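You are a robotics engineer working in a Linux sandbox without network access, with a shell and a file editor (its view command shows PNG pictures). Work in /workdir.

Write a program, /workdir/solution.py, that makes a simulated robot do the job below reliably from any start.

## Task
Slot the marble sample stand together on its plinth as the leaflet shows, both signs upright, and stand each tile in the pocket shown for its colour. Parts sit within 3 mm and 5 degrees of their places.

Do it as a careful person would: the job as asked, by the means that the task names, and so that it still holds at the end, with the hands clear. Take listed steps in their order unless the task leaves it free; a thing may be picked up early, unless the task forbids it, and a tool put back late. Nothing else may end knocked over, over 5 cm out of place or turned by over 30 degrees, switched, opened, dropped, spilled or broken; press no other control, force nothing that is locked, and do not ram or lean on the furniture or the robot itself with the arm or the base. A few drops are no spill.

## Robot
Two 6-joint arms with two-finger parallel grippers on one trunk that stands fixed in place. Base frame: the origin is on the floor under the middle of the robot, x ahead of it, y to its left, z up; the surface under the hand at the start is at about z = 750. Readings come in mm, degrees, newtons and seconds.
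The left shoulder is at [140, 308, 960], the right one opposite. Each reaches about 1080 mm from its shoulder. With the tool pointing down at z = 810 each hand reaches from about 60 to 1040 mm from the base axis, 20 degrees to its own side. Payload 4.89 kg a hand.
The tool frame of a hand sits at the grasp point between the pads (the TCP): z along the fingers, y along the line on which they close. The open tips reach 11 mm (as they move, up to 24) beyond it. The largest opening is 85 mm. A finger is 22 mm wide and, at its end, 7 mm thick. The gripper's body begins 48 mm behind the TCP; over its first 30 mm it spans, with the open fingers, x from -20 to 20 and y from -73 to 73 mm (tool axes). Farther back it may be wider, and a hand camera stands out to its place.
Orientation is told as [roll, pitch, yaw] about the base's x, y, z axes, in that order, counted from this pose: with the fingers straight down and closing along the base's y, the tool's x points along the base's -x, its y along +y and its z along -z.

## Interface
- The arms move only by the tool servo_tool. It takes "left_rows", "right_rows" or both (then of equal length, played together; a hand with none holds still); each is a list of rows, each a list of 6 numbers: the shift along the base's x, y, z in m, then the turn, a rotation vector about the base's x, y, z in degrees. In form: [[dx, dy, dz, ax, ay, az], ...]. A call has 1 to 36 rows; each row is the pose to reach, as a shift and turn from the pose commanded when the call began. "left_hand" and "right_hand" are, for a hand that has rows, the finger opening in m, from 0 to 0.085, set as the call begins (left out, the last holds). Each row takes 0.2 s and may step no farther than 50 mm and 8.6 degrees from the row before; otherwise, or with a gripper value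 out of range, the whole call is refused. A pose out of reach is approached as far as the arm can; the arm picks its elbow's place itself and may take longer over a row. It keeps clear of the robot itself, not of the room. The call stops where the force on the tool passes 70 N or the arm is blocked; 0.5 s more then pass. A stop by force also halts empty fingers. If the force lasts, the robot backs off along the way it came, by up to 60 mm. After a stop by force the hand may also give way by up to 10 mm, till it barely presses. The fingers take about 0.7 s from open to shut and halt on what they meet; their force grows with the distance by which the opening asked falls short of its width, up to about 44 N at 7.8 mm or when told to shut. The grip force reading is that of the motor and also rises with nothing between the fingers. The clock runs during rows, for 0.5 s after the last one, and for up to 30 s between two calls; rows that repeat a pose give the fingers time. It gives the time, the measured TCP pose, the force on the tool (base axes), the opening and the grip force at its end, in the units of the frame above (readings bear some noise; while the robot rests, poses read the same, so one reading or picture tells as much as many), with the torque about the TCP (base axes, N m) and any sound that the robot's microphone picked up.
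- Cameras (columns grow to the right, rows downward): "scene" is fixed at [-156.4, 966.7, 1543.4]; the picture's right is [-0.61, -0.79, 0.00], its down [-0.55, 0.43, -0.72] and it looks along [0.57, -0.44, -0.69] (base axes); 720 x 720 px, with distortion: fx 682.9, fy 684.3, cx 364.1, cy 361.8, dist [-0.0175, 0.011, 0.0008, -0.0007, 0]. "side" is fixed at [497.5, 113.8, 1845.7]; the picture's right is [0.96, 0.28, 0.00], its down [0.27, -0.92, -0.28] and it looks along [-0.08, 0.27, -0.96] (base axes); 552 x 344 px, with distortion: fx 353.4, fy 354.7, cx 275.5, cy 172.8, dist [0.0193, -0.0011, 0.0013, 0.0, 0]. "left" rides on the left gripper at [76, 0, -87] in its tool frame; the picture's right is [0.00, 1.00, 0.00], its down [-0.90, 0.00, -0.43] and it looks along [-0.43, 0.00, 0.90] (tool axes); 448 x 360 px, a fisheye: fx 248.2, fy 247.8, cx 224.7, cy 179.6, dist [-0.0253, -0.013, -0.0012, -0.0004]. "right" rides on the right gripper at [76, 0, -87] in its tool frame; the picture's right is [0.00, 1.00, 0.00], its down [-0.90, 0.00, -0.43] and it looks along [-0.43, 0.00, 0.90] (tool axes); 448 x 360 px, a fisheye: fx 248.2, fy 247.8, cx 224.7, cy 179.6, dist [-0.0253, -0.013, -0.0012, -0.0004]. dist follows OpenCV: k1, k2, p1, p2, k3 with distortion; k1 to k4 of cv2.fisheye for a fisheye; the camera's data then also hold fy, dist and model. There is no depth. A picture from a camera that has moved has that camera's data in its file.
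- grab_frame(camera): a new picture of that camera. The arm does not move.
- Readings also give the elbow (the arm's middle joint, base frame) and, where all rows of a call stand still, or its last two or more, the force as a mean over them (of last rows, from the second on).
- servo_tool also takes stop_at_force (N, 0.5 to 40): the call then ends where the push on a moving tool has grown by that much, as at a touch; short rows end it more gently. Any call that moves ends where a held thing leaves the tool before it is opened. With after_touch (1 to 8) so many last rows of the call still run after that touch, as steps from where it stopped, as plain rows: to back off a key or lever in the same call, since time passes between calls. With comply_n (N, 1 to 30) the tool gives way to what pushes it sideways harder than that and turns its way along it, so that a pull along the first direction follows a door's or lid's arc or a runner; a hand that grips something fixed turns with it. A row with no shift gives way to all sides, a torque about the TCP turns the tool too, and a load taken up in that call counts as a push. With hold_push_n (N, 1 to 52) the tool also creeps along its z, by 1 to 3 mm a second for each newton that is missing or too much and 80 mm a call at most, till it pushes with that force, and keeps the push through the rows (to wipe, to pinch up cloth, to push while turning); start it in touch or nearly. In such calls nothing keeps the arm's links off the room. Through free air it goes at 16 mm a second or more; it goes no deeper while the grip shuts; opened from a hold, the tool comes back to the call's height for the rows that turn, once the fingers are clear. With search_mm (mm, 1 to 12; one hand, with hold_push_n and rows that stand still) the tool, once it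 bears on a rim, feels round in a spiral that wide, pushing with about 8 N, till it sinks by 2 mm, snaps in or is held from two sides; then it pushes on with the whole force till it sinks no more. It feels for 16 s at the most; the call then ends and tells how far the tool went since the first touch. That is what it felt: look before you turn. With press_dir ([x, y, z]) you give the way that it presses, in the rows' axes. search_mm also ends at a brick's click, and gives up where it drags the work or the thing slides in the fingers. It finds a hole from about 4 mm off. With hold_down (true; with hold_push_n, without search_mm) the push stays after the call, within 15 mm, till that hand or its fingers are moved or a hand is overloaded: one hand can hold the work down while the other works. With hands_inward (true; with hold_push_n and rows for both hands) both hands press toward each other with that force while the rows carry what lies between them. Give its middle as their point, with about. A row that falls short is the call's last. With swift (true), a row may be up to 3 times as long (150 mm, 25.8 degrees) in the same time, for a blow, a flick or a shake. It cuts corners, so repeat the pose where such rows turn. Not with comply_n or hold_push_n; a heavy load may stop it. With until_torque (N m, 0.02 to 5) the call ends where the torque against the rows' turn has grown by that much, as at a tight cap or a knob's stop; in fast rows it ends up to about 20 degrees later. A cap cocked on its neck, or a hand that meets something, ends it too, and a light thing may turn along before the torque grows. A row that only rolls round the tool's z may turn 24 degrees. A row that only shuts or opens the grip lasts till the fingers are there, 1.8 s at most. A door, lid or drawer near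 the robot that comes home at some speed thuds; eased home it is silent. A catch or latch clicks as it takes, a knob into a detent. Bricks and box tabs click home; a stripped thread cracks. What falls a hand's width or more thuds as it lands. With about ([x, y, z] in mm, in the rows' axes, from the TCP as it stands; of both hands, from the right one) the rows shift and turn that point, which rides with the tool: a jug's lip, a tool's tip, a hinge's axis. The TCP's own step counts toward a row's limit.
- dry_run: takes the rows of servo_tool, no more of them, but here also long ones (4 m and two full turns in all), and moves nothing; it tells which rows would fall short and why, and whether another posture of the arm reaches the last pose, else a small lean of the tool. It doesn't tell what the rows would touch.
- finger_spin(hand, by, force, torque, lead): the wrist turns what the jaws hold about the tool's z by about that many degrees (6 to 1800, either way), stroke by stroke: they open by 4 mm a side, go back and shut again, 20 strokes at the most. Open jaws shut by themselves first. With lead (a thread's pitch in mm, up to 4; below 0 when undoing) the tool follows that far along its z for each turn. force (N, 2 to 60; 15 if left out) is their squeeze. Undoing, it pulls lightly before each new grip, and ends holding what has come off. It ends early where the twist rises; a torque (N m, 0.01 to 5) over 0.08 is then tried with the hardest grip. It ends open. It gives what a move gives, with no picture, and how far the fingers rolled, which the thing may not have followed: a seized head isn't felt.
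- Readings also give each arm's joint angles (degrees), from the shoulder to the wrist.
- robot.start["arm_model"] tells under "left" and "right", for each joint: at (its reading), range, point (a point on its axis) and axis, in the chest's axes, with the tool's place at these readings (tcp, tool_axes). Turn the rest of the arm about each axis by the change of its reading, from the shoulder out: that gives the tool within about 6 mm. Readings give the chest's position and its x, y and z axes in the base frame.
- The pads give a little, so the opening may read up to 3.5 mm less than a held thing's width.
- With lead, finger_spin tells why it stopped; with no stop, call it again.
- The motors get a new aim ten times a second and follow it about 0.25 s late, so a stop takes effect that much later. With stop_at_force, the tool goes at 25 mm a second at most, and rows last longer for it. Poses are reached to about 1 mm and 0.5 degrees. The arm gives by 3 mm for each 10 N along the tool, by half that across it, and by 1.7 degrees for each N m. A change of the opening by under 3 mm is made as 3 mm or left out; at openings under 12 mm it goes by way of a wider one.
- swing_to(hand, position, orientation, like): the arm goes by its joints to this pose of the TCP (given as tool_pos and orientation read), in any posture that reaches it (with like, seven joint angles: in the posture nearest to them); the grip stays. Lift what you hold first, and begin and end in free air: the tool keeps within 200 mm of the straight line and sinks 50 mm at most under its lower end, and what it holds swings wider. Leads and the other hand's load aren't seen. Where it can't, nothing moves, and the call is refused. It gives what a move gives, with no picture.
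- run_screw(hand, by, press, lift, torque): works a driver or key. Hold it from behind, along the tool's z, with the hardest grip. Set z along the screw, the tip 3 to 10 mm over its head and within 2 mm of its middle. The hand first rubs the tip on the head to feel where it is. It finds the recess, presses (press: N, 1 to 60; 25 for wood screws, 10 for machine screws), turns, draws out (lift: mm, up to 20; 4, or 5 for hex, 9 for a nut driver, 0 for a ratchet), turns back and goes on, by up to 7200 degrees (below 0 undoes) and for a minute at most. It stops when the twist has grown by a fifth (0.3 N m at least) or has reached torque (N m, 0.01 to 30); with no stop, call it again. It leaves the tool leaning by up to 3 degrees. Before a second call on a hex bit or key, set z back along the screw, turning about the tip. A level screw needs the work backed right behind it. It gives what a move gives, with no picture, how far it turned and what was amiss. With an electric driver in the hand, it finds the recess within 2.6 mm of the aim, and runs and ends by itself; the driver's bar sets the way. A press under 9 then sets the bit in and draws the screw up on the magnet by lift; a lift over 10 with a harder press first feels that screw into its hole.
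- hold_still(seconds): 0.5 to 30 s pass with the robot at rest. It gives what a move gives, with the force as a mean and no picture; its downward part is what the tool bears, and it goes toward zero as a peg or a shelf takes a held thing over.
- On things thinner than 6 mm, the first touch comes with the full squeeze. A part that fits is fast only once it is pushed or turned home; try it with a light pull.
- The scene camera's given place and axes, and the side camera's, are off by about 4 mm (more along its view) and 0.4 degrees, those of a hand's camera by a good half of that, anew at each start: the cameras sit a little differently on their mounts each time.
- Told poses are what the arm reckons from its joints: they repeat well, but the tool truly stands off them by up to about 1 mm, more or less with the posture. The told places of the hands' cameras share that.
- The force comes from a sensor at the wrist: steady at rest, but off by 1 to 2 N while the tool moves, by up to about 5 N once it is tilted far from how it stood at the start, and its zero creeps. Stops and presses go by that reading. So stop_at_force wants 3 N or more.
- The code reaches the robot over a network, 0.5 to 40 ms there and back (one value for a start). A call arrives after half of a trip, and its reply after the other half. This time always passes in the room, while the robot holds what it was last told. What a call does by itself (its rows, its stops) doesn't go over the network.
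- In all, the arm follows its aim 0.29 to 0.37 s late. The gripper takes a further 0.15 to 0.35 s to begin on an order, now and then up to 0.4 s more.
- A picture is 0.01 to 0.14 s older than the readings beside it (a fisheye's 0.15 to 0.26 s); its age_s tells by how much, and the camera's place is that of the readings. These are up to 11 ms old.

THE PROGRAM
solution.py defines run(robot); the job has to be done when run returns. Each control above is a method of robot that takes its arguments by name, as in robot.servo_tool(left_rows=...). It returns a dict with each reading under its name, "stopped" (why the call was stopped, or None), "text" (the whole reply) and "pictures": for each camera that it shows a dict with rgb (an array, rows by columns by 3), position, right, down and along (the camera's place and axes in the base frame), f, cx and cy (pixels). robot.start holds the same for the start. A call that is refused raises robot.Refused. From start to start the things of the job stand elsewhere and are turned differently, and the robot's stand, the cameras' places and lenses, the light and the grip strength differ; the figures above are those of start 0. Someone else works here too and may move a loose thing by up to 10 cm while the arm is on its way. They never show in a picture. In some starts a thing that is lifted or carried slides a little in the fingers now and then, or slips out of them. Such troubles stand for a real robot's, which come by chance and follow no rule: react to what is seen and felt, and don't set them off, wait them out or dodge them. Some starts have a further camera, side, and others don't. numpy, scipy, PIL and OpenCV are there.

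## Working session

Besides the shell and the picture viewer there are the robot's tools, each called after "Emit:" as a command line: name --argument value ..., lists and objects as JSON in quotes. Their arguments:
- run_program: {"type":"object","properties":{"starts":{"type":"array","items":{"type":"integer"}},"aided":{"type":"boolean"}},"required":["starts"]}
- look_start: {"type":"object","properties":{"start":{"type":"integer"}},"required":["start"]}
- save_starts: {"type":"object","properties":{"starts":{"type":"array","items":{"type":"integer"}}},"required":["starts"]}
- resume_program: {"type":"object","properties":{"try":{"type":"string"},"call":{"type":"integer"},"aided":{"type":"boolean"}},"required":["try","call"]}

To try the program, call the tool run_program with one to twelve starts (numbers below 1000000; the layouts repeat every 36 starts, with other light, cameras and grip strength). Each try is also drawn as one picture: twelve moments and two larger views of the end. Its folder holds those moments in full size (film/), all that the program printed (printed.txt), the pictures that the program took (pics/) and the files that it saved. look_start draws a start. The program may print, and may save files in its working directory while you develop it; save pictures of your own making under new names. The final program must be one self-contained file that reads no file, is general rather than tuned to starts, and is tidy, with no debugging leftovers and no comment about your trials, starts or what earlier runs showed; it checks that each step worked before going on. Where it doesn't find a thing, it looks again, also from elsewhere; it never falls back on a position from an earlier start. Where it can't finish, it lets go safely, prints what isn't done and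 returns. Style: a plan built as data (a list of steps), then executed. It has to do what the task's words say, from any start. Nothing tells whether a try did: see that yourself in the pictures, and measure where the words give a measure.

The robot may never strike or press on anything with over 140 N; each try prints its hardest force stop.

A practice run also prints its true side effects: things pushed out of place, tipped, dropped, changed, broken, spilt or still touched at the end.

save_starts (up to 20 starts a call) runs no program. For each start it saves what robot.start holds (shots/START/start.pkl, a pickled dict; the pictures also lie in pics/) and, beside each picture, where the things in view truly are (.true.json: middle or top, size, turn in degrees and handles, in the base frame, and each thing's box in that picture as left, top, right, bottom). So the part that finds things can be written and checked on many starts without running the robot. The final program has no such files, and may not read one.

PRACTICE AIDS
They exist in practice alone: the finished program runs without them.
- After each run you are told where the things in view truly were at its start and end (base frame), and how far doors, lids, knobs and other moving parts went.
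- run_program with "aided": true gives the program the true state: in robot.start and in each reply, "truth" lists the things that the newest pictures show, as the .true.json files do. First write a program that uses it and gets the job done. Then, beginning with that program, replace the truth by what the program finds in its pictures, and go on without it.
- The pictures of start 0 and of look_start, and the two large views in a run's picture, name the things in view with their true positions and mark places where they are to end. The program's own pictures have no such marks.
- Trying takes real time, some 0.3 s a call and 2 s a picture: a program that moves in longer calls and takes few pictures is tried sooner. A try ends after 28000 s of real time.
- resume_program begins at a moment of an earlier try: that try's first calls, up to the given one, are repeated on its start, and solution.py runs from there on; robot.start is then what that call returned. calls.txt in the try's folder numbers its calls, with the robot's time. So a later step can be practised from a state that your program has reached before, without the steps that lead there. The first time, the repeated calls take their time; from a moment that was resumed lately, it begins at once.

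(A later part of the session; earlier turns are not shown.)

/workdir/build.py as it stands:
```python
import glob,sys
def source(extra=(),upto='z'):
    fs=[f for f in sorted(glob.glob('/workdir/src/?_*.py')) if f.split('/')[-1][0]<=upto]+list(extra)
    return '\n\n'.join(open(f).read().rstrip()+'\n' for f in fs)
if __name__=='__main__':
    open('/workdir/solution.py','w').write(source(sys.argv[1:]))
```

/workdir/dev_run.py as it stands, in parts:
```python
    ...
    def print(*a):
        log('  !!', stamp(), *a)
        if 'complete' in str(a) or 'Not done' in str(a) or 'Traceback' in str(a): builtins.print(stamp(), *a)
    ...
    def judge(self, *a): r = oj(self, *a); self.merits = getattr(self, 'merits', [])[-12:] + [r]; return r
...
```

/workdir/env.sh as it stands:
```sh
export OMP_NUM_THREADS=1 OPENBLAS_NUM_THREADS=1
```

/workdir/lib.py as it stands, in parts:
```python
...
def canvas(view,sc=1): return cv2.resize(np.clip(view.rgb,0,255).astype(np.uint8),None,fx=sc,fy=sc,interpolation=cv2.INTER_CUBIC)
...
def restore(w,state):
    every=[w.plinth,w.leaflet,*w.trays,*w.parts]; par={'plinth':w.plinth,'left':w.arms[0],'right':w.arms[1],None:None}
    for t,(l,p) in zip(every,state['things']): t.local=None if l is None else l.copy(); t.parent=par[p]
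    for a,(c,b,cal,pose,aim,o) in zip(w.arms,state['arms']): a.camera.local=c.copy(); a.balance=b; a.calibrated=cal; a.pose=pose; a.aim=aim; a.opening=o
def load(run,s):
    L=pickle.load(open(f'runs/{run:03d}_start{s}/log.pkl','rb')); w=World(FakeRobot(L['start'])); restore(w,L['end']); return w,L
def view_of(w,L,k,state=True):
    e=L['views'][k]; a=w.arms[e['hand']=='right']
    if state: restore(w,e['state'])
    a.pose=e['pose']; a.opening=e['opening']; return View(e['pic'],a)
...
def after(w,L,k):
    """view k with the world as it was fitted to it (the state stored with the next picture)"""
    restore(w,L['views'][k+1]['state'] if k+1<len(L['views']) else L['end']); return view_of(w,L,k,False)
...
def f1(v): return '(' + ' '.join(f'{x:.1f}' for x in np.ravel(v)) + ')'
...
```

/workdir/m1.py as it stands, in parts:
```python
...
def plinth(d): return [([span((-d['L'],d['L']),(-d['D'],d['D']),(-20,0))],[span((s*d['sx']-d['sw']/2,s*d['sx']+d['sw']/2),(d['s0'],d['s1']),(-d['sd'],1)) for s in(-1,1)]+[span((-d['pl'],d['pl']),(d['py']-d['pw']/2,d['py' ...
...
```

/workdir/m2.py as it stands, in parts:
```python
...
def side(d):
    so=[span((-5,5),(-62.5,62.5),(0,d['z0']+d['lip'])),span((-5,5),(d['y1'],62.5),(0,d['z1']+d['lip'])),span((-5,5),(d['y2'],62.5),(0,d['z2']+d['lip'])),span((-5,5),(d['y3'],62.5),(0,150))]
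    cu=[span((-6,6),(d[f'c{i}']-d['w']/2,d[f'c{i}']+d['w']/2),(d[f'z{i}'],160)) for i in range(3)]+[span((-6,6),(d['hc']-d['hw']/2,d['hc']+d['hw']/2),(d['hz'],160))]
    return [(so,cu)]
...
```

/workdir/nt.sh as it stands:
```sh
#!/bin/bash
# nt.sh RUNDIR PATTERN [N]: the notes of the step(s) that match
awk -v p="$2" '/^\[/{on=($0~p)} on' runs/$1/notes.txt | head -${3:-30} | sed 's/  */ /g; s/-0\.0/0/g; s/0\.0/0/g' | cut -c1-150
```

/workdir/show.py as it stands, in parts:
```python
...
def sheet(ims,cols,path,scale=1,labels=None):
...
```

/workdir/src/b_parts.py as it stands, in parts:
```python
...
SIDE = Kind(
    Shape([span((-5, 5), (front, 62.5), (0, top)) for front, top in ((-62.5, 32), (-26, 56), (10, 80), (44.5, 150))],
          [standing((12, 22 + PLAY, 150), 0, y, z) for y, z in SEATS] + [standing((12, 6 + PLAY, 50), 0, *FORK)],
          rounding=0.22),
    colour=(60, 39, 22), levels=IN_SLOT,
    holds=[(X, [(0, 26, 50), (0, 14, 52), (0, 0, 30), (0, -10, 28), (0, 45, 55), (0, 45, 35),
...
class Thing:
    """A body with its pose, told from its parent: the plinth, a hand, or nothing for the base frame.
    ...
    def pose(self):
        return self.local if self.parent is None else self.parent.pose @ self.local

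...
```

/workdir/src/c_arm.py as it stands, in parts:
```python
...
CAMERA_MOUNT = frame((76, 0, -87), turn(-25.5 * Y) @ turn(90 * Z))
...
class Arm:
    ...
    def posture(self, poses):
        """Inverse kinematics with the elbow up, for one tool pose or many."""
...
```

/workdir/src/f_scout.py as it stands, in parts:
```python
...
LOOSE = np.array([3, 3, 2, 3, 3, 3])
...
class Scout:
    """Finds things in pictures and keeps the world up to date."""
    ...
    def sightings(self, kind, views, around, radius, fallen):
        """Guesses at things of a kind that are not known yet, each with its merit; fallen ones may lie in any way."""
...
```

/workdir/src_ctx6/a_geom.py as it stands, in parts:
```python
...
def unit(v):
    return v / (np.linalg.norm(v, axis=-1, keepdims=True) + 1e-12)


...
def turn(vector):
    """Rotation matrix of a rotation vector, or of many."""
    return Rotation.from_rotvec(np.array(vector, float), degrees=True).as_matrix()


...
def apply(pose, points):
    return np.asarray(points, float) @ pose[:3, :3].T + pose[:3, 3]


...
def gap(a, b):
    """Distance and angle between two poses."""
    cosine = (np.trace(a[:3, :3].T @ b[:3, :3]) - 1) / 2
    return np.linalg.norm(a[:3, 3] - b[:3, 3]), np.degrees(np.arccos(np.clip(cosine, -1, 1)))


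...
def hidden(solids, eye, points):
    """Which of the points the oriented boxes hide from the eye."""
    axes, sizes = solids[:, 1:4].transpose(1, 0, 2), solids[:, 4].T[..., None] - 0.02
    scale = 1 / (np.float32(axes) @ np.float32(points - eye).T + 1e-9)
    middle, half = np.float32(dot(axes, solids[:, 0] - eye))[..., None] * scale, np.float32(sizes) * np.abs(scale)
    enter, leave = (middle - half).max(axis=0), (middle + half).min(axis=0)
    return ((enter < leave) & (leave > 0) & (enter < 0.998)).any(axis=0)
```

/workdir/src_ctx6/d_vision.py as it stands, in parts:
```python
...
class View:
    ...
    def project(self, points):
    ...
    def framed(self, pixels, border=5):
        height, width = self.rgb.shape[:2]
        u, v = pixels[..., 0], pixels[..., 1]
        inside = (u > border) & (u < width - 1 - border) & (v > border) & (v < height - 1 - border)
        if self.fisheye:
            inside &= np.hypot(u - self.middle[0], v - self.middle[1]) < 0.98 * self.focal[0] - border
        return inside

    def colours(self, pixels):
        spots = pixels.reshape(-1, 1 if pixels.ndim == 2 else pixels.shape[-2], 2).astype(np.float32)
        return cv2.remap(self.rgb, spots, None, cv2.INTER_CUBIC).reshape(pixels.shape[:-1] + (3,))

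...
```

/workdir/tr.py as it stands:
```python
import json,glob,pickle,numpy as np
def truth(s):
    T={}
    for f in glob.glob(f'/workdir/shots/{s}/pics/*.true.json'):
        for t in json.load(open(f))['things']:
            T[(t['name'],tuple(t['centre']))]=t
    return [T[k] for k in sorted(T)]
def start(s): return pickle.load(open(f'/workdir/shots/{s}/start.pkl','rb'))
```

View /workdir/v/a.png

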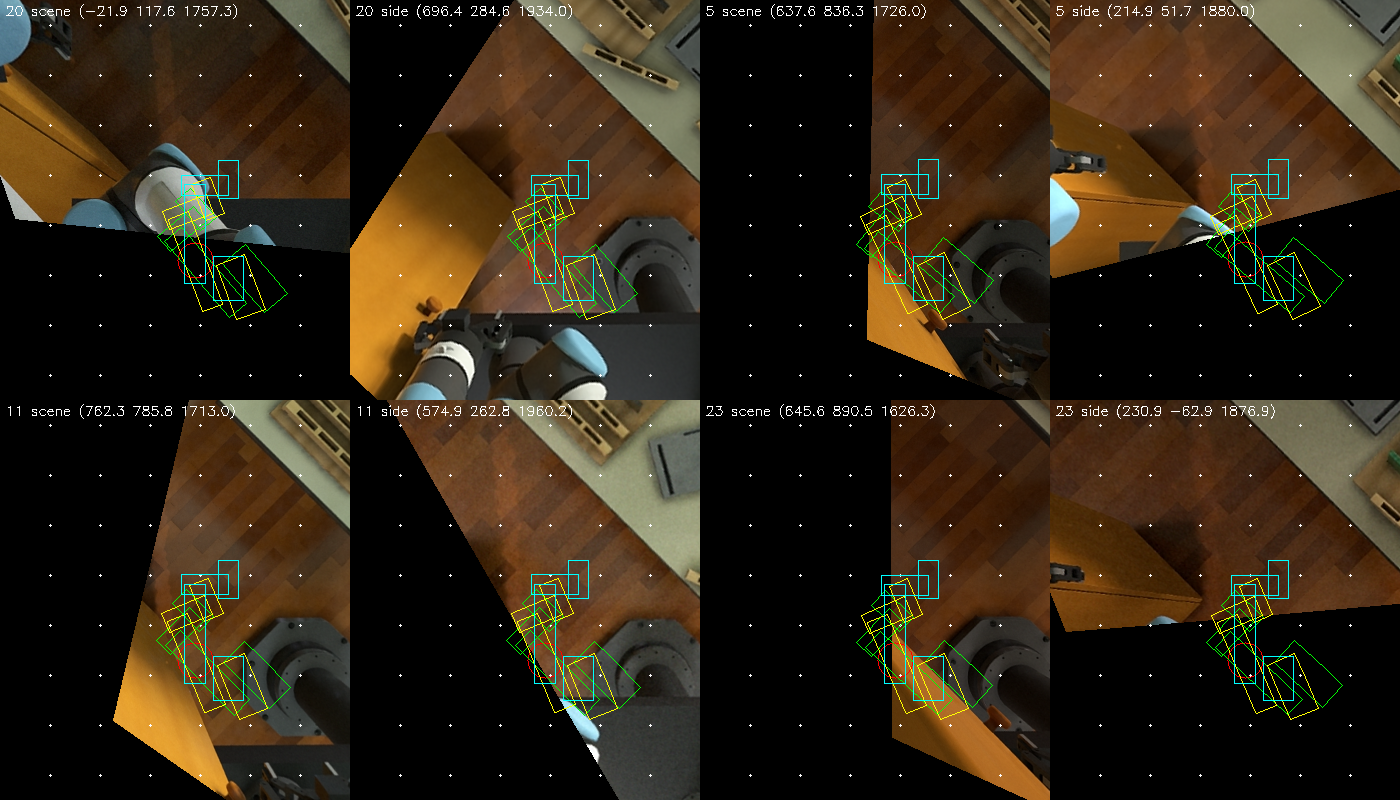

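```bash
cd /workdir && cat > _c.py <<'EOF'
from lib import *
for run,S in ((14,(0,1,2,5,9,11,30)),(15,(4,12,13,16,21,22))):
  for s in S:
    w,L=load(run,s); o=[]
    for a in w.arms:
        az=[a.outward*np.degrees(np.arctan2(*a.posture(v['pose'])['out'][1::-1])) for v in L['views'] if v['hand']==a.name]
        d=(w.plinth.centre-a.base)[:2]; lim=a.outward*np.degrees(np.arctan2(d[1],d[0]))+np.degrees(np.arcsin(min(1,520/np.linalg.norm(d))))
        o.append(f'{a.name} lim{lim:.0f} {np.sort(az)[::-1][:4].round()}')
    print(s,*o)
EOF
python _c.py; sed -n '/brass plate l HAND c14/,/left side/p' runs/015_start21/notes.txt | sed 's/  */ /g; s/-0\.0/0/g; s/0\.0/0/g' | cut -c1-140 | grep -v stopped: | head -60
```

```text
0 left lim95 [65. 65. 61. 61.] right lim-31 []
1 left lim-0 [ 1. -0. -0. -3.] right lim19 [13. 12. 12. 12.]
2 left lim60 [55. 55. 51. 51.] right lim-23 []
5 left lim8 [11.  7.  7.  3.] right lim9 [-1. -1. -2. -2.]
9 left lim-0 [ 2.  2. -1. -3.] right lim19 [16. 16. 12. 12.]
11 left lim6 [7. 3. 3. 3.] right lim12 [6. 6. 2. 2.]
30 left lim3 [ 7.  4.  4. -2.] right lim15 [4. 4. 3. 3.]
4 left lim109 [75. 75. 71. 70.] right lim-38 []
12 left lim-1 [ 2.  2.  1. -0.] right lim19 [14. 13. 10. 10.]
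13 left lim0 [-1. -1. -3. -6.] right lim18 [15. 15.  6.  6.]
16 left lim12 [14. 12. 12.  8.] right lim6 [-10. -10. -11. -11.]
21 left lim8 [10. 10.  7.  7.] right lim9 [ 3.  3.  2. -1.]
22 left lim82 [67. 67. 51. 50.] right lim-26 []
[144s #59 v19] the brass plate l HAND c14.0 w26 drop0 tip (0 1.2 13.0) way (0 1.0 0)
 [152s #62 v20] confirm 0.61 (-0.2 -0.1 -0.7)(-0.7 0 -0.3) z-2.4 tilt13.7 
 [154s #64 v21] confirm 0.68 (0.2 -0.2 0.4)(-1.0 -0.2 -1.1) z-3.0 tilt14.7 
 [159s #67 v21] held w26.0 F (0.2 -0.8 -1.2)
 [186s #80 v26] read_sign (-0.1 -0.1 -0.2)(0 0.1 0)
 [186s #80 v26] seek []
[186s #80 v26] the brass plate l HAND c15.4 w26 drop0 tip (0 -1.2 13.0) way (0 -1.0 0)
 [190s #82 v27] confirm 0.68 (0.3 0.3 0)(0 -0.2 0) z-0.1 tilt0 
 [192s #84 v28] confirm 0.70 (-0.2 0 -0.2)(0 -0.1 0) z-0.1 tilt0 
 [197s #87 v28] held w26.0 F (-0.2 0 -1.2)
 [218s #99 v33] read_sign (0.6 0 25.8)(0 -179.9 0)
 [218s #99 v33] seek []
 !! [218s #99 v33] the brass plate: no way is found to take the brass plate
 [241s #111 v38] read_sign (-0.2 0 0.3)(0 0.2 0)
 [241s #111 v38] seek []
 !! [241s #111 v38] the brass plate: no way is found to take the brass plate
 [258s #121 v43] read_sign (0.1 0 -0.2)(0 -0.1 0)
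 [258s #121 v43] seek []
 !! [258s #121 v43] the brass plate: no way is found to take the brass plate
 [280s #132 v48] read_sign (0.3 0 0.4)(0 0 0)
 [280s #132 v48] seek []
[280s #132 v48] the brass plate l HAND c15.4 w26 drop0 tip (0 -1.2 13.0) way (0 -1.0 0)
 [285s #134 v49] confirm 0.61 (0.1 0.3 0.5)(0 0 0) z-0.1 tilt0 
 [287s #136 v50] confirm 0.72 (0.1 0 -0.3)(0 -0.5 0) z-0.1 tilt0 
 [292s #139 v50] held w26.0 F (0 -0.6 -1.0)
 [303s #143 v51] in hand 0.81 (-0.1 0 0.1)(0 0 0) 
 [318s #149 v51] handed w4.8 F (0.5 -0.1 0.2)
[318s #149 v51] the brass plate r STAGE c2.1 w5 drop0 tip (29.5 0 8.5) way (-0.3 0 -1.0)
 [328s #153 v52] in hand 0.61 (-0.1 0.2 -0.1)(-0.1 -0.1 -0.1) 
 [330s #155 v53] in hand 0.69 (-0.1 0.1 -0.1)(-0.1 -0.1 0.1) 
[337s #158 v53] the brass plate l final c0.9 w5 drop0 tip (0 0 13.0) way (0 0 -1.0)
 [343s #161 v54] confirm 0.73 (0.4 0.5 -0.2)(0 0 0) z0 tilt0 
 [345s #163 v55] confirm 0.79 (-0.4 -0.1 0)(0 0 -0.3) z0 tilt0 
 [350s #166 v55] held w4.8 F (0.1 -0.3 -1.1)
 [353s #168 v56] in hand 0.67 (-0.3 0 -0.1)(0 0 0.1) 
 [353s #168 v56] stand 0.86 (0.4 0.1 -0.2)(0 -0.1 -0.2)
 [355s #170 v57] in hand 0.77 (-0.1 -0.1 0)(0 0 0) 
 [355s #170 v57] stand 0.75 (0.1 0.5 0)(0 0 0.1)
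 [357s #171 v57] give 0.1 F (-0.2 -0.1 0.4) M (0.3 0.2 0.1) at (0 0.2 6.9 0 0.1 7.0)
 [359s #172 v57] give 0.1 F (-0.1 -0.3 0.1) M (0.5 0 0.1) at (-0.1 0.2 4.6 -0.1 0.1 4.7)
 [361s #173 v57] give 1.4 F (-0.9 0.2 4.5) M (0.3 0.5 0.2) at (0 0.2 1.7 0 0.2 1.8)
 [361s #174 v58] in hand 0.73 (0 0 0)(0 0 0) 
 [367s #178 v59] stand 0.81 (-0.4 -1.0 0.3)(0.1 0 0)
 [367s #178 v59] stand 0.81 (0 -0.1 0)(0 0 0)
 [367s #178 v59] seat the brass plate True 0.77/0.77 (0 0.1 0)(0 0 0) 
[367s #178 v59] the left side l final c4.5 w10 drop0 tip (0 -10 28.0) way (0 0.7 -0.7)
```

```bash
cd /workdir && cat ov.py; python - <<'EOF'
from lib import *
w,L=load(15,21)
sheet([canvas(after(w,L,k),1.5) for k in (19,26,33,48,51,59)],3,'v/a.png')
EOF
```

```text
# ov.py RUN START k k ... : overlays as fitted
from lib import *
w,L=load(int(sys.argv[1]),int(sys.argv[2])); ims=[]; ks=sys.argv[3:]
for k in ks:
    v=after(w,L,int(k)); v.rgb=255*(v.rgb/255)**.75; ims.append(overlay(v,w.things,2 if len(ks)<=4 else 1.5))
sheet(ims,2 if len(ks)<=4 else 3,'v/a.png')
```

View /workdir/v/a.png

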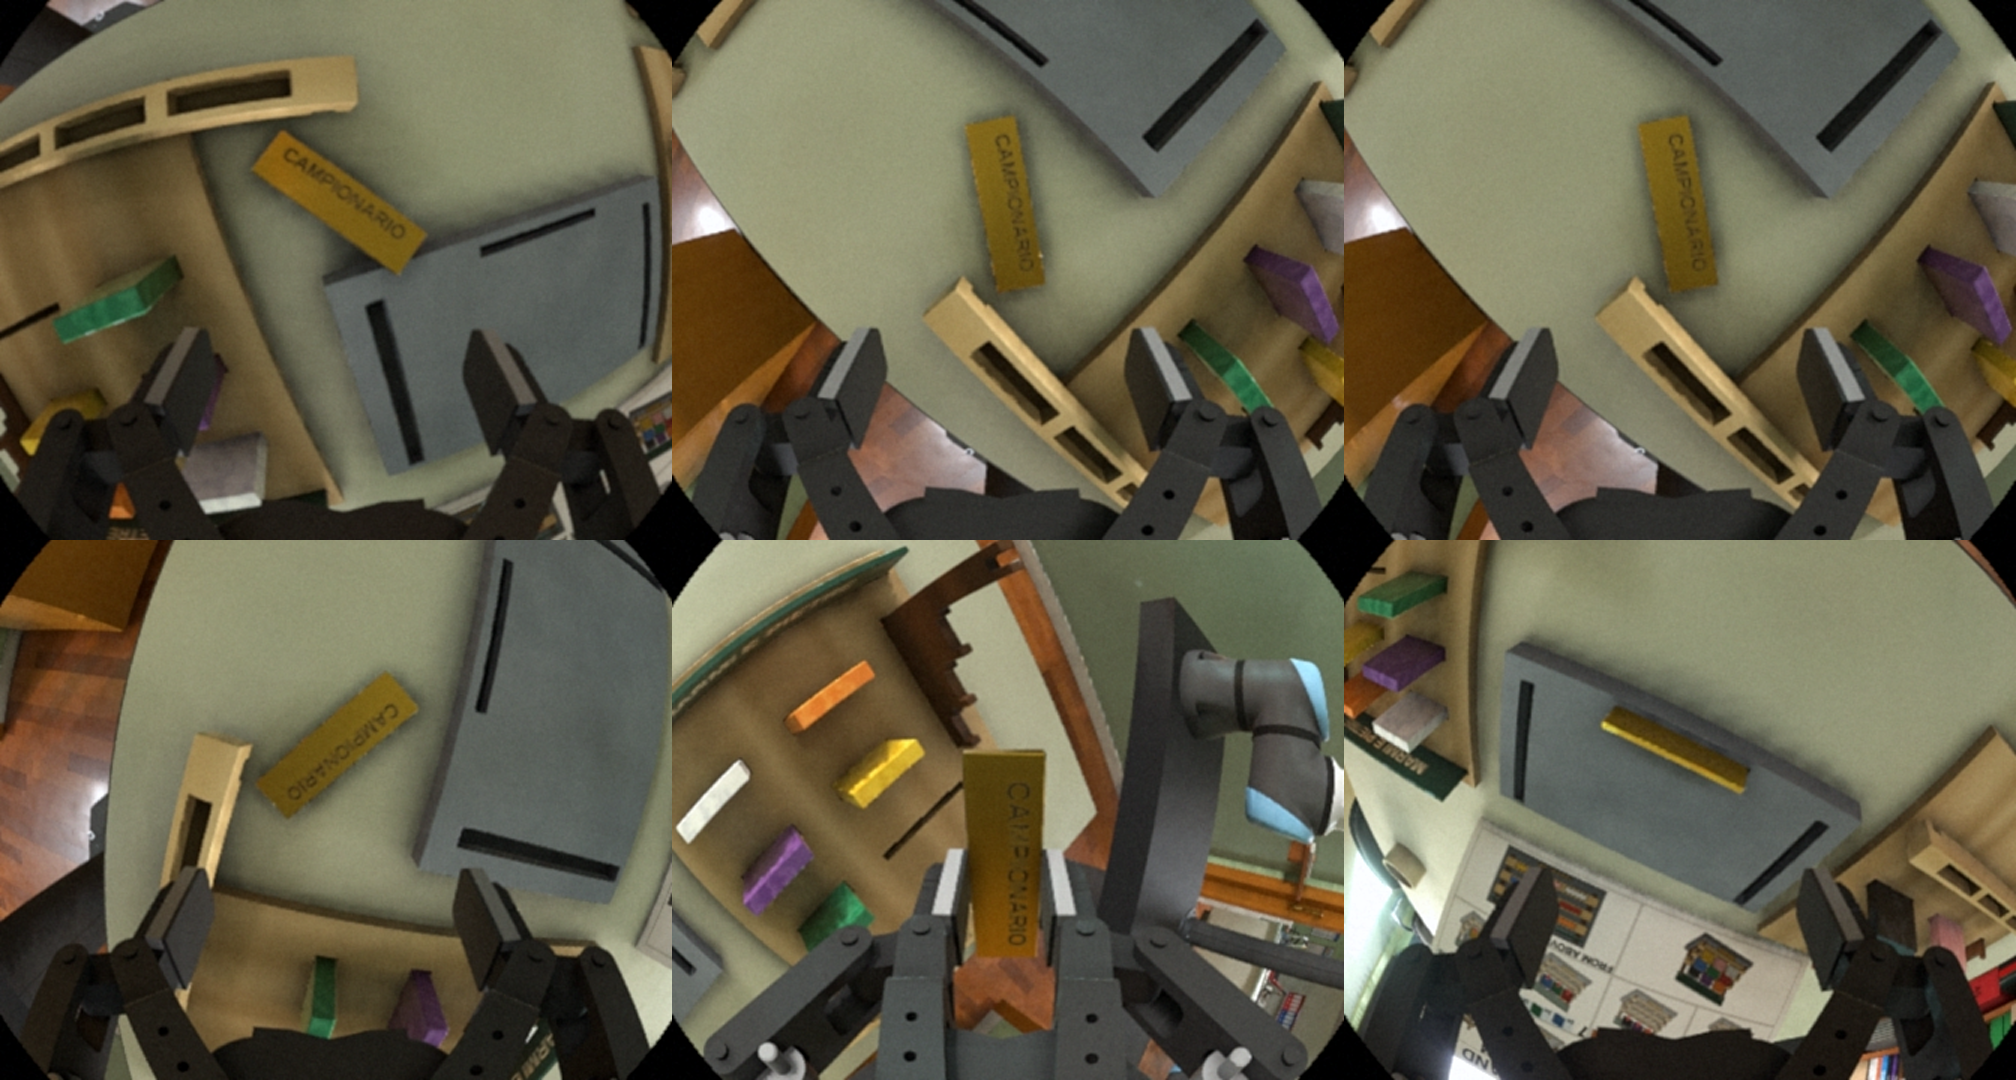

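```bash
cd /workdir && cat > signs.py <<'EOF'
# signs.py RUN START...: best rectified view of each sign in its final place
from lib import *
ims=[]
for s in map(int,sys.argv[2:]):
    w,L=load(int(sys.argv[1]),s); row=[]
    for idx,half,h in ((0,45,26),(1,122,50)):
        best=[]; ks=[k for k in range(len(L['views'])) if L['views'][k]['state']['things'][4+idx][1]=='plinth']
        ks=[k for k in ks if all(L['views'][j]['state']['things'][4+idx][1]=='plinth' for j in range(k,len(L['views'])))]
        for k in ks:
            v=after(w,L,k); p=w.parts[idx]
            for sign in (-1,1):
                n=sign*p.pose[:3,1]; d=v.eye-p.centre; f=n@unit(d)
                P=apply(p.pose,[(x,sign*3.2,z) for x in (-half*.6,0,half*.6) for z in (h*.6,h*.9)])
                if f>0.1 and v.framed(v.project(P)).all() and not hidden(np.vstack([v.fingers]+[t.solids for t in w.things]),v.eye,P).any(): best.append((f*f/np.linalg.norm(d)**2,k,sign))
        if not best: row.append(np.zeros((60,300,3),np.uint8)); continue
        _,k,sign=max(best); v=after(w,L,k); p=w.parts[idx]
        res=.3 if idx==0 else .8
        x=-sign*np.arange(-half,half,res); z=np.arange(h,0,-res)
        P=apply(p.pose,np.stack(np.broadcast_arrays(x[None],sign*2.5,z[:,None]),-1)); c=v.colours(v.project(P))
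        if idx==0: g=c[8:50,20:-20].mean(2); c=(c-c[8:50,20:-20].mean((0,1)))*35/g.std()+128
        im=cv2.resize(np.clip(c,0,255).astype(np.uint8),(300,60)); cv2.putText(im,str(s),(2,55),0,.4,(255,255,255)); row.append(im)
    ims.append(np.hstack(row))
sheet(ims,2,'v/a.png')
EOF
python signs.py 15 4 6 8 10 12 13 15 16 18 21 22; ./nt.sh 015_start10 'brass' 22;  ./nt.sh 015_start21 'right side' 75 | grep -v -E 'stand |stopped:'
```

```text
[70s #24 v9] the brass plate l final c0.9 w5 drop0 tip (0 0 13.0) way (0 0 -1.0)
 [75s #26 v10] confirm 0.59 (0.1 0.6 0)(0 0 0.1) z4.0 tilt0 
 [77s #28 v11] confirm 0.53 (-0.2 -0.7 0)(0 0 0) z4.0 tilt0 
 [82s #31 v11] held w4.8 F (0.2 -0.3 -1.0)
 [90s #34 v12] in hand 0.59 (-0.1 -0.1 0)(0 0 -0.1) 
 [90s #34 v12] stand 0.75 (-0.3 0 0.6)(0 0.1 -0.1)
 [92s #36 v13] in hand 0.57 (0.1 0 0.1)(0 0 0) 
 [92s #36 v13] stand 0.69 (0.1 0.1 -0.5)(0 0 0)
 [95s #37 v13] give 0.2 F (-0.6 -0.5 0.6) M (0.6 -1.0 0) at (0.1 -0.3 7.3 0.1 -0.3 7.1)
 [96s #38 v13] give 0.1 F (-0.3 -0.5 0.1) M (0.7 -0.5 0) at (0.1 -0.2 4.4 0.1 -0.2 4.2)
 [98s #39 v13] give 2.1 F (-1.6 -0.8 7.1) M (0.1 -0.6 0) at (0 -0.4 1.9 0 -0.3 1.9)
 [98s #40 v14] in hand 0.48 (-1.6 0.1 -4.4)(0 5.5 0.2) 
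 !! [101s #41 v14] the brass plate: the brass plate does not go in
[102s #42 v14] the brass plate l STAGE c1.5 w5 drop0 tip (-0.7 0.1 8.4) way (-0.1 0 -1.0)
 [105s #44 v15] in hand 0.71 (0.2 0.1 0.2)(0 0.1 0.1) 
 [108s #46 v16] in hand 0.60 (0.1 0 0)(0 0 -0.1) 
 [109s #47] stopped: stopped in row 4 (left hand): the force on the tool changed by as much as was asked; the commanded pose now lies on the row's lin
[112s #49 v16] the brass plate l final c0.9 w5 drop0 tip (0 0 13.0) way (0 0 -1.0)
 [119s #52 v17] confirm 0.67 (-0.6 -0.1 -0.1)(0 0 0.2) z0 tilt0 
 [121s #54 v18] confirm 0.70 (0 0 0)(0 0 0) z0 tilt0 
 [126s #57 v18] held w4.8 F (-0.1 -0.3 -1.0)
 [134s #60 v19] in hand 0.55 (-0.1 0 0)(0 0 0) 
[409s #199 v65] the right side r final c0.2 w10 drop0 tip (0 26.0 50) way (0 0.1 -1.0)
 [415s #202 v66] confirm 0.63 (-0.1 0 0)(0 0 0.5) z4.0 tilt0 ERR(-0.4 -0.7 0)t0/0
 [416s #204 v67] confirm 0.68 (0.2 0.5 -0.1)(0 0 0.2) z4.0 tilt0 ERR(-0.2 -0.2 0)t0/0
 [425s #207 v67] held w10 F (-0.5 -0.1 -1.0)
 [428s #209 v68] in hand 0.72 (0 0.3 0)(0 0 0.1) ERR(0.1 0.6 4.0)t3/0
 [430s #211 v69] in hand 0.64 (0.5 0.1 4.4)(0.1 0.8 -0.1) ERR(-0.4 0.7 4.0)t3/0 ERR(-0.5 0.8 -0.1)t3/1
 !! [430s #211 v69] the right side: the side has slid, or its place has moved
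[431s #212 v69] the right side r final c0 w10 drop0 tip (0.4 26.8 54.3) way (0 0.1 -1.0)
 [432s #214 v70] in hand 0.71 (-0.1 0.1 0.1)(0 -0.1 0) ERR(-0.2 0.7 -0.9)t3/0
 [434s #216 v71] in hand 0.72 (0 0 0.1)(0 0 0) ERR(-0.1 0.7 -0.9)t3/0
 [436s #217 v71] give 0.3 F (-0.7 0.4 0.7) M (-0.6 -0.8 0.4) at (0.2 0 9.0 0 0 9.1)
 [438s #218 v71] give 0.8 F (-0.4 0.2 2.3) M (-0.2 -0.6 0.3) at (0.3 -0.1 7.4 0.2 -0.1 7.6)
 [440s #219 v71] give 4.8 F (-4.6 1.6 14.8) M (-2.9 -1.5 -0.3) at (-0.4 0.3 5.8 -0.3 0.3 7.3)
 [440s #220 v72] in hand 0.68 (0 0 0)(0 0 0.1) ERR(-0.6 0.2 -0.4)t4/1
 !! [443s #221 v72] the right side: the right side does not go in
[444s #222 v72] the right side r final c10 w10 drop0 tip (0.5 26.6 54.5) way (0 0.1 -1.0)
 [445s #224 v73] in hand 0.70 (-0.1 0 0.1)(0 0 0) ERR(-0.4 1.0 -1.3)t4/0
 [447s #226 v74] in hand 0.69 (0 0 0.1)(0 0 -0.1) ERR(-0.3 1.1 -1.3)t4/0
 [449s #227 v74] give 0.1 F (0.3 0.2 0) M (0.6 -0.2 0) at (0.1 -0.1 9.0 -0.2 -0.1 9.0)
 [451s #228 v74] give 0.4 F (0 0.3 1.2) M (0.1 -0.8 0.1) at (0.3 0.1 7.2 -0.1 0.1 7.5)
 [453s #229 v74] give 4.5 F (-4.1 1.3 14.1) M (-2.6 -0.7 -0.7) at (-0.3 0.3 5.6 -0.2 0.3 7.1)
 [453s #230 v75] in hand 0.71 (0.1 0 0)(0 0 0.1) ERR(0.2 0.6 -0.7)t4/1
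 !! [455s #231 v75] the right side: the right side does not go in
[456s #232 v75] the right side r STAGE c1.7 w10 drop0 tip (0.5 26.6 54.7) way (0 0.1 -1.0)
 [466s #236 v76] in hand 0.71 (0.1 0 -0.1)(0.1 0.1 0) ERR(-0.2 1.2 -1.1)t3/0
 [468s #238 v77] in hand 0.68 (0 0 -0.1)(0 0 0.1) ERR(-1.0 1.4 0)t4/0
[475s #241 v77] the right side r final c0.2 w10 drop0 tip (0 26.0 50) way (0 0.1 -1.0)
 [477s #243 v78] confirm 0.62 (-0.4 1.4 0)(0 0 0.6) z-0.1 tilt0 ERR(-0.1 6.5 -0.1)t0/0
 [478s #245 v79] confirm 0.62 (-0.1 0 0)(0 0 -0.1) z-0.1 tilt0 ERR(-0.2 6.5 -0.1)t0/0
 [487s #248 v79] held w10 F (-0.9 -0.1 -1.2)
 [496s #252 v80] in hand 0.53 (-0.1 0.1 -0.1)(-0.1 0 0.2) ERR(0 6.1 -0.1)t0/0
 [498s #254 v81] in hand 0.57 (0 0.1 -0.1)(0 0 0) ERR(-0.4 5.4 0.2)t0/0
 [500s #255 v81] give 2.0 F (-0.2 -0.1 4.5) M (1.4 2.5 0.2) at (0.2 -0.9 11.7 0.2 -0.9 10.6)
 [505s #256 v81] give 1.1 F (-0.7 1.5 2.3) M (1.0 1.4 -0.2) at (0.2 -0.9 10.6 0.4 -0.9 9.9)
 [506s #257 v81] give 2.0 F (0.7 -0.4 4.6) M (1.3 2.2 -0.2) at (0 -0.3 9.0 0.4 -0.3 8.3)
 [511s #258 v81] give 1.1 F (-0.8 1.1 2.1) M (1.1 1.5 -0.1) at (0.2 -1.0 7.8 0.4 -1.0 7.1)
 [513s #259 v81] give 2.2 F (1.5 -1.2 6.0) M (0.5 1.5 0) at (-0.5 0.7 2.3 -0.1 0.7 1.8)
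 [513s #260 v82] in hand 0.64 (0.2 0.2 0)(0 0.1 0.1) ERR(-0.6 3.1 -3.9)t6/0
 [521s #264 v83] seat the right side None 0.23/0.33 (0 0.1 0)(0 0 0) ERR(0.1 1.8 -6.3)t6/0
 [527s #267 v84] seat the right side None 0.32/0.37 (0.1 0 0)(0 0 0) ERR(0.5 1.3 -6.0)t6/0
 [530s #269 v85] seat the right side None 0.35/0.35 (0.1 -0.1 0)(0 0 0) ERR(0.3 1.5 -5.9)t6/0
 !! [530s #269 v85] the right side does not sit in its place
 [602s #298 v99] seek []
[602s #298 v99] the right side l final c0.2 w10 drop0 tip (0 26.0 50) way (0 0.1 -1.0)
 [611s #302 v100] confirm 0.71 (1.0 -1.6 -1.6)(-2.2 -1.3 -0.1) z8.5 tilt5.5 ERR(0.3 -0.7 0.1)t6/5
 [612s #304 v101] confirm 0.77 (-0.3 -0.1 -0.2)(-0.2 0 0) z8.1 tilt5.7 ERR(0 -0.4 -0.1)t6/6
 [621s #307 v101] held w10 F (0.2 -0.6 -0.4)
 [622s #309 v102] in hand 0.79 (0 0.1 0)(0 0 0) ERR(0.3 -0.9 0.1)t0/0
 [624s #311 v103] in hand 0.81 (0 0 -0.1)(0 0 0) ERR(-0.1 -0.7 0.3)t0/0
 [627s #312 v103] give 1.2 F (-0.1 1.0 3.5) M (-0.5 1.1 0) at (0.2 0.7 10.3 -0.1 0.7 10.5)
 [628s #313 v103] give 2.3 F (-2.0 2.3 7.7) M (-0.8 0.9 -0.1) at (-0.1 0.5 9.8 -0.2 0.5 10.3)
 [633s #314 v103] give 0.1 F (-0.2 0.5 -0.2) M (-0.2 1.0 -0.2) at (0.6 0.1 6.7 0.2 0.1 6.5)
 [635s #315 v103] give 0.6 F (0 0.7 2.0) M (-0.7 0.4 0) at (0.4 0.2 -0.2 0.1 0.2 0)
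 [635s #316 v104] in hand 0.71 (0.1 0 0.1)(0.1 -0.1 -0.1) ERR(0.2 -0.1 -0.1)t0/0
 [643s #320 v105] seat the right side True 0.78/0.78 (-0.2 0 0)(0 0 0) ERR(0.6 -0.3 -0.1)t0/0
```

View /workdir/v/a.png

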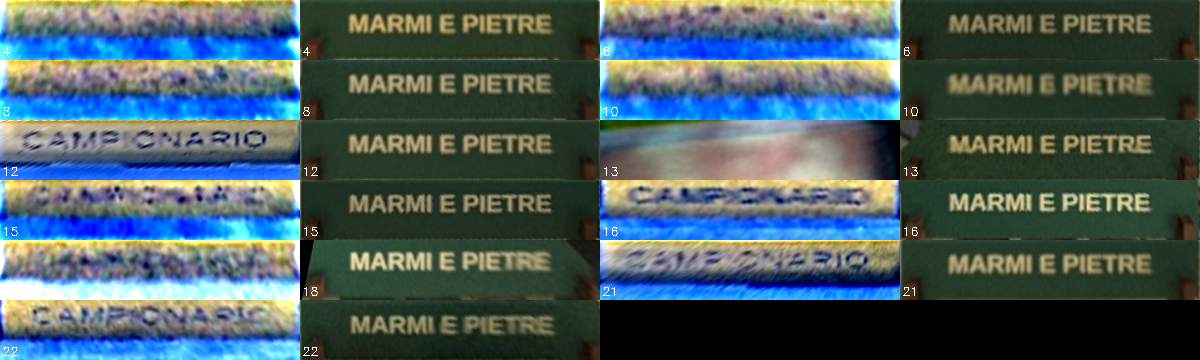

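```bash
cd /workdir && python ov.py 15 21 69 72 79 85 86 87; cat _k.py
```

```text
# _k.py RUN START... : replay of the first seeks after each loss
from lib import *
run=int(sys.argv[1]); N=int(os.environ.get('N',1))
for s in map(int,sys.argv[2:]):
    w,L=load(run,s); sc=Scout(w); V=L['views']; k=0; last=None; n=0
    while k<len(V)-1:
        restore(w,V[k]['state']); lost=[p for p in w.parts if not p.known]
        if V[k]['call']<=L['steps'][0]['call'] or not lost: k+=1; last=None; continue
        n=n+1 if lost==last else 1; last=lost
        if n<=N:
            views=[view_of(w,L,k),view_of(w,L,k+1,False)]; T=V[k]['pose']; spot=apply(T,CAMERA_MOUNT[:3,3])+310*T[:3,:3]@turn(-15*Y)@Z
            for p in w.parts:
                if p.known and p.shown is None: p.shown=np.array(p.kind.colour,float)
            t0=time.time(); ab=sc.forget_absent(w.loose+[t for t in w.trays if t.known],views); lost=[p for p in w.parts if not p.known]
            sc.find(w.unfitted,[(views,spot,250)],True); o=''
            for p in lost:
                c=[t for t in (V[k]['truth'] or [])+(V[k+1]['truth'] or []) if kind_of(t['name']) is p.kind]
                if p.known:
                    m=sc.settle(p,views); o+=f' {p.name[:6]} {m:.2f}'
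                    if c:
                        t=min(c,key=lambda t:np.linalg.norm(p.centre-t['centre'])); o+=f" err{f1(p.centre-t['centre'])} tilt {t['tilt']}/{angle_between(p.pose[:3,2],Z):.0f} z{t['foot_top_z']}/{p.heights.min():.0f},{p.heights.max():.0f}"
                else: o+=f' {p.name[:6]} MISSING '+str([(t['centre'],t['tilt']) for t in c])
            print(s,k,f'{time.time()-t0:.0f}s',[a.name for a in ab],o,flush=True)
        k+=2
```

View /workdir/v/a.png

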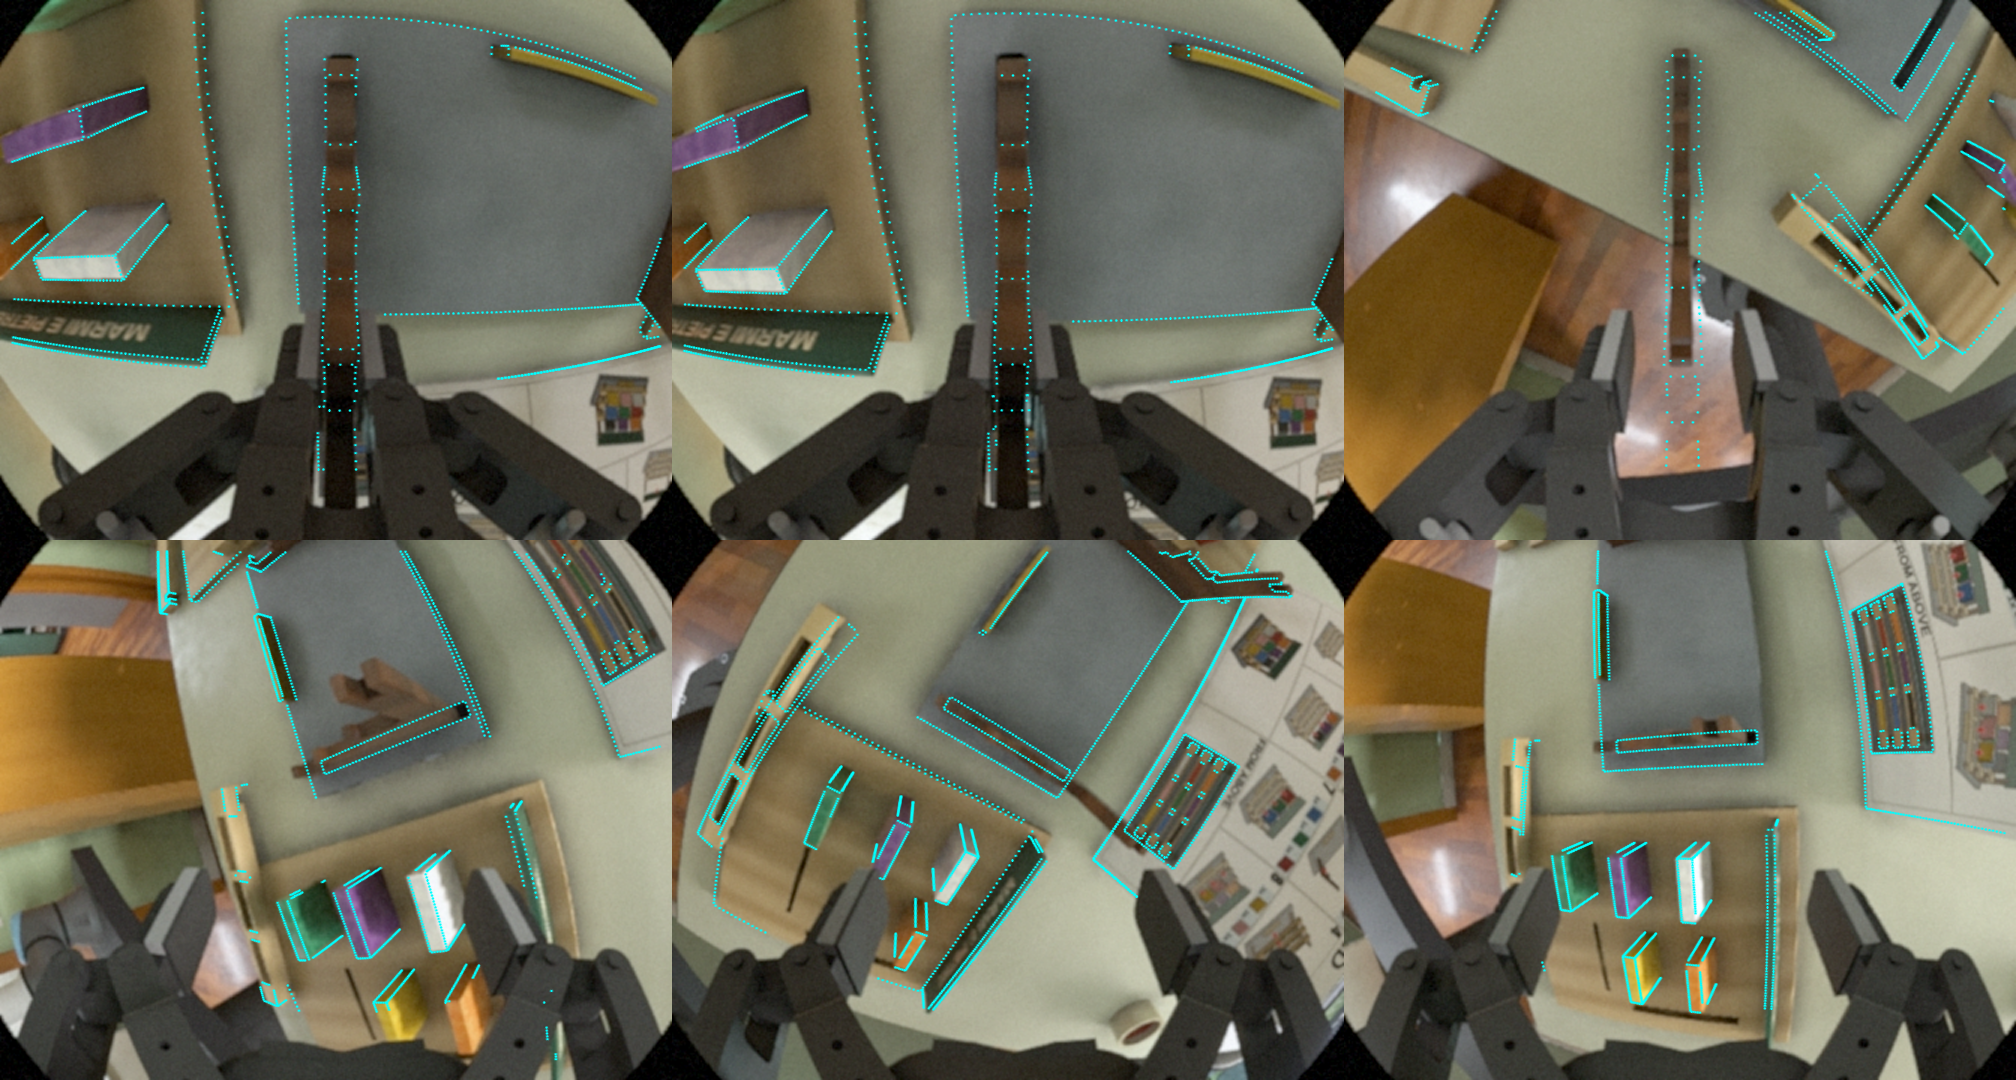

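```bash
cd /workdir && cat > _c.py <<'EOF'
from lib import *
w,L=load(15,21); sc=Scout(w); V=L['views']
restore(w,V[100]['state']); side=[p for p in w.loose if p.kind is SIDE][0]; true=side.pose; ims=[]
for k in range(86,98,2):
    views=[view_of(w,L,k),view_of(w,L,k+1,False)]; T=V[k]['pose']; spot=apply(T,CAMERA_MOUNT[:3,3])+310*T[:3,:3]@turn(-15*Y)@Z
    g=Thing('g',SIDE,true); m=sc.judge(g,views,LOOSE)
    S=sc.sightings(SIDE,views,spot,250,True)
    print(k,f'true {m:.2f}',[round(float(unit(v.eye-g.centre)@true[:3,0]),2) for v in views],[(round(float(m),2),f1(gap(x.pose,true))) for m,x in sorted(S,key=lambda s:-s[0])[:2]], [p.name for p in w.parts if not p.known])
EOF
. ./env.sh; python _c.py
```

```text
86 true 0.57 [-0.12, 0.02] [(0.51, '(16.6 4.1)'), (0.46, '(14.4 4.1)')] ['side']
88 true 0.54 [-0.35, 0.3] [(0.55, '(201.6 158.5)'), (0.55, '(202.8 160.4)')] ['side']
90 true 0.68 [0.26, 0.42] [(0.57, '(249.3 120.2)'), (0.57, '(5.6 2.5)')] []
92 true 0.46 [-0.43, -0.31] [(0.42, '(102.5 163.9)'), (0.4, '(128.4 177.2)')] ['side']
94 true 0.72 [-0.4, -0.63] [(0.55, '(375.3 120.5)'), (0.42, '(102.5 177.2)')] ['side']
96 true 0.67 [-0.09, 0.12] [(0.71, '(3.7 3.5)'), (0.63, '(3.9 2.3)')] ['side']
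```

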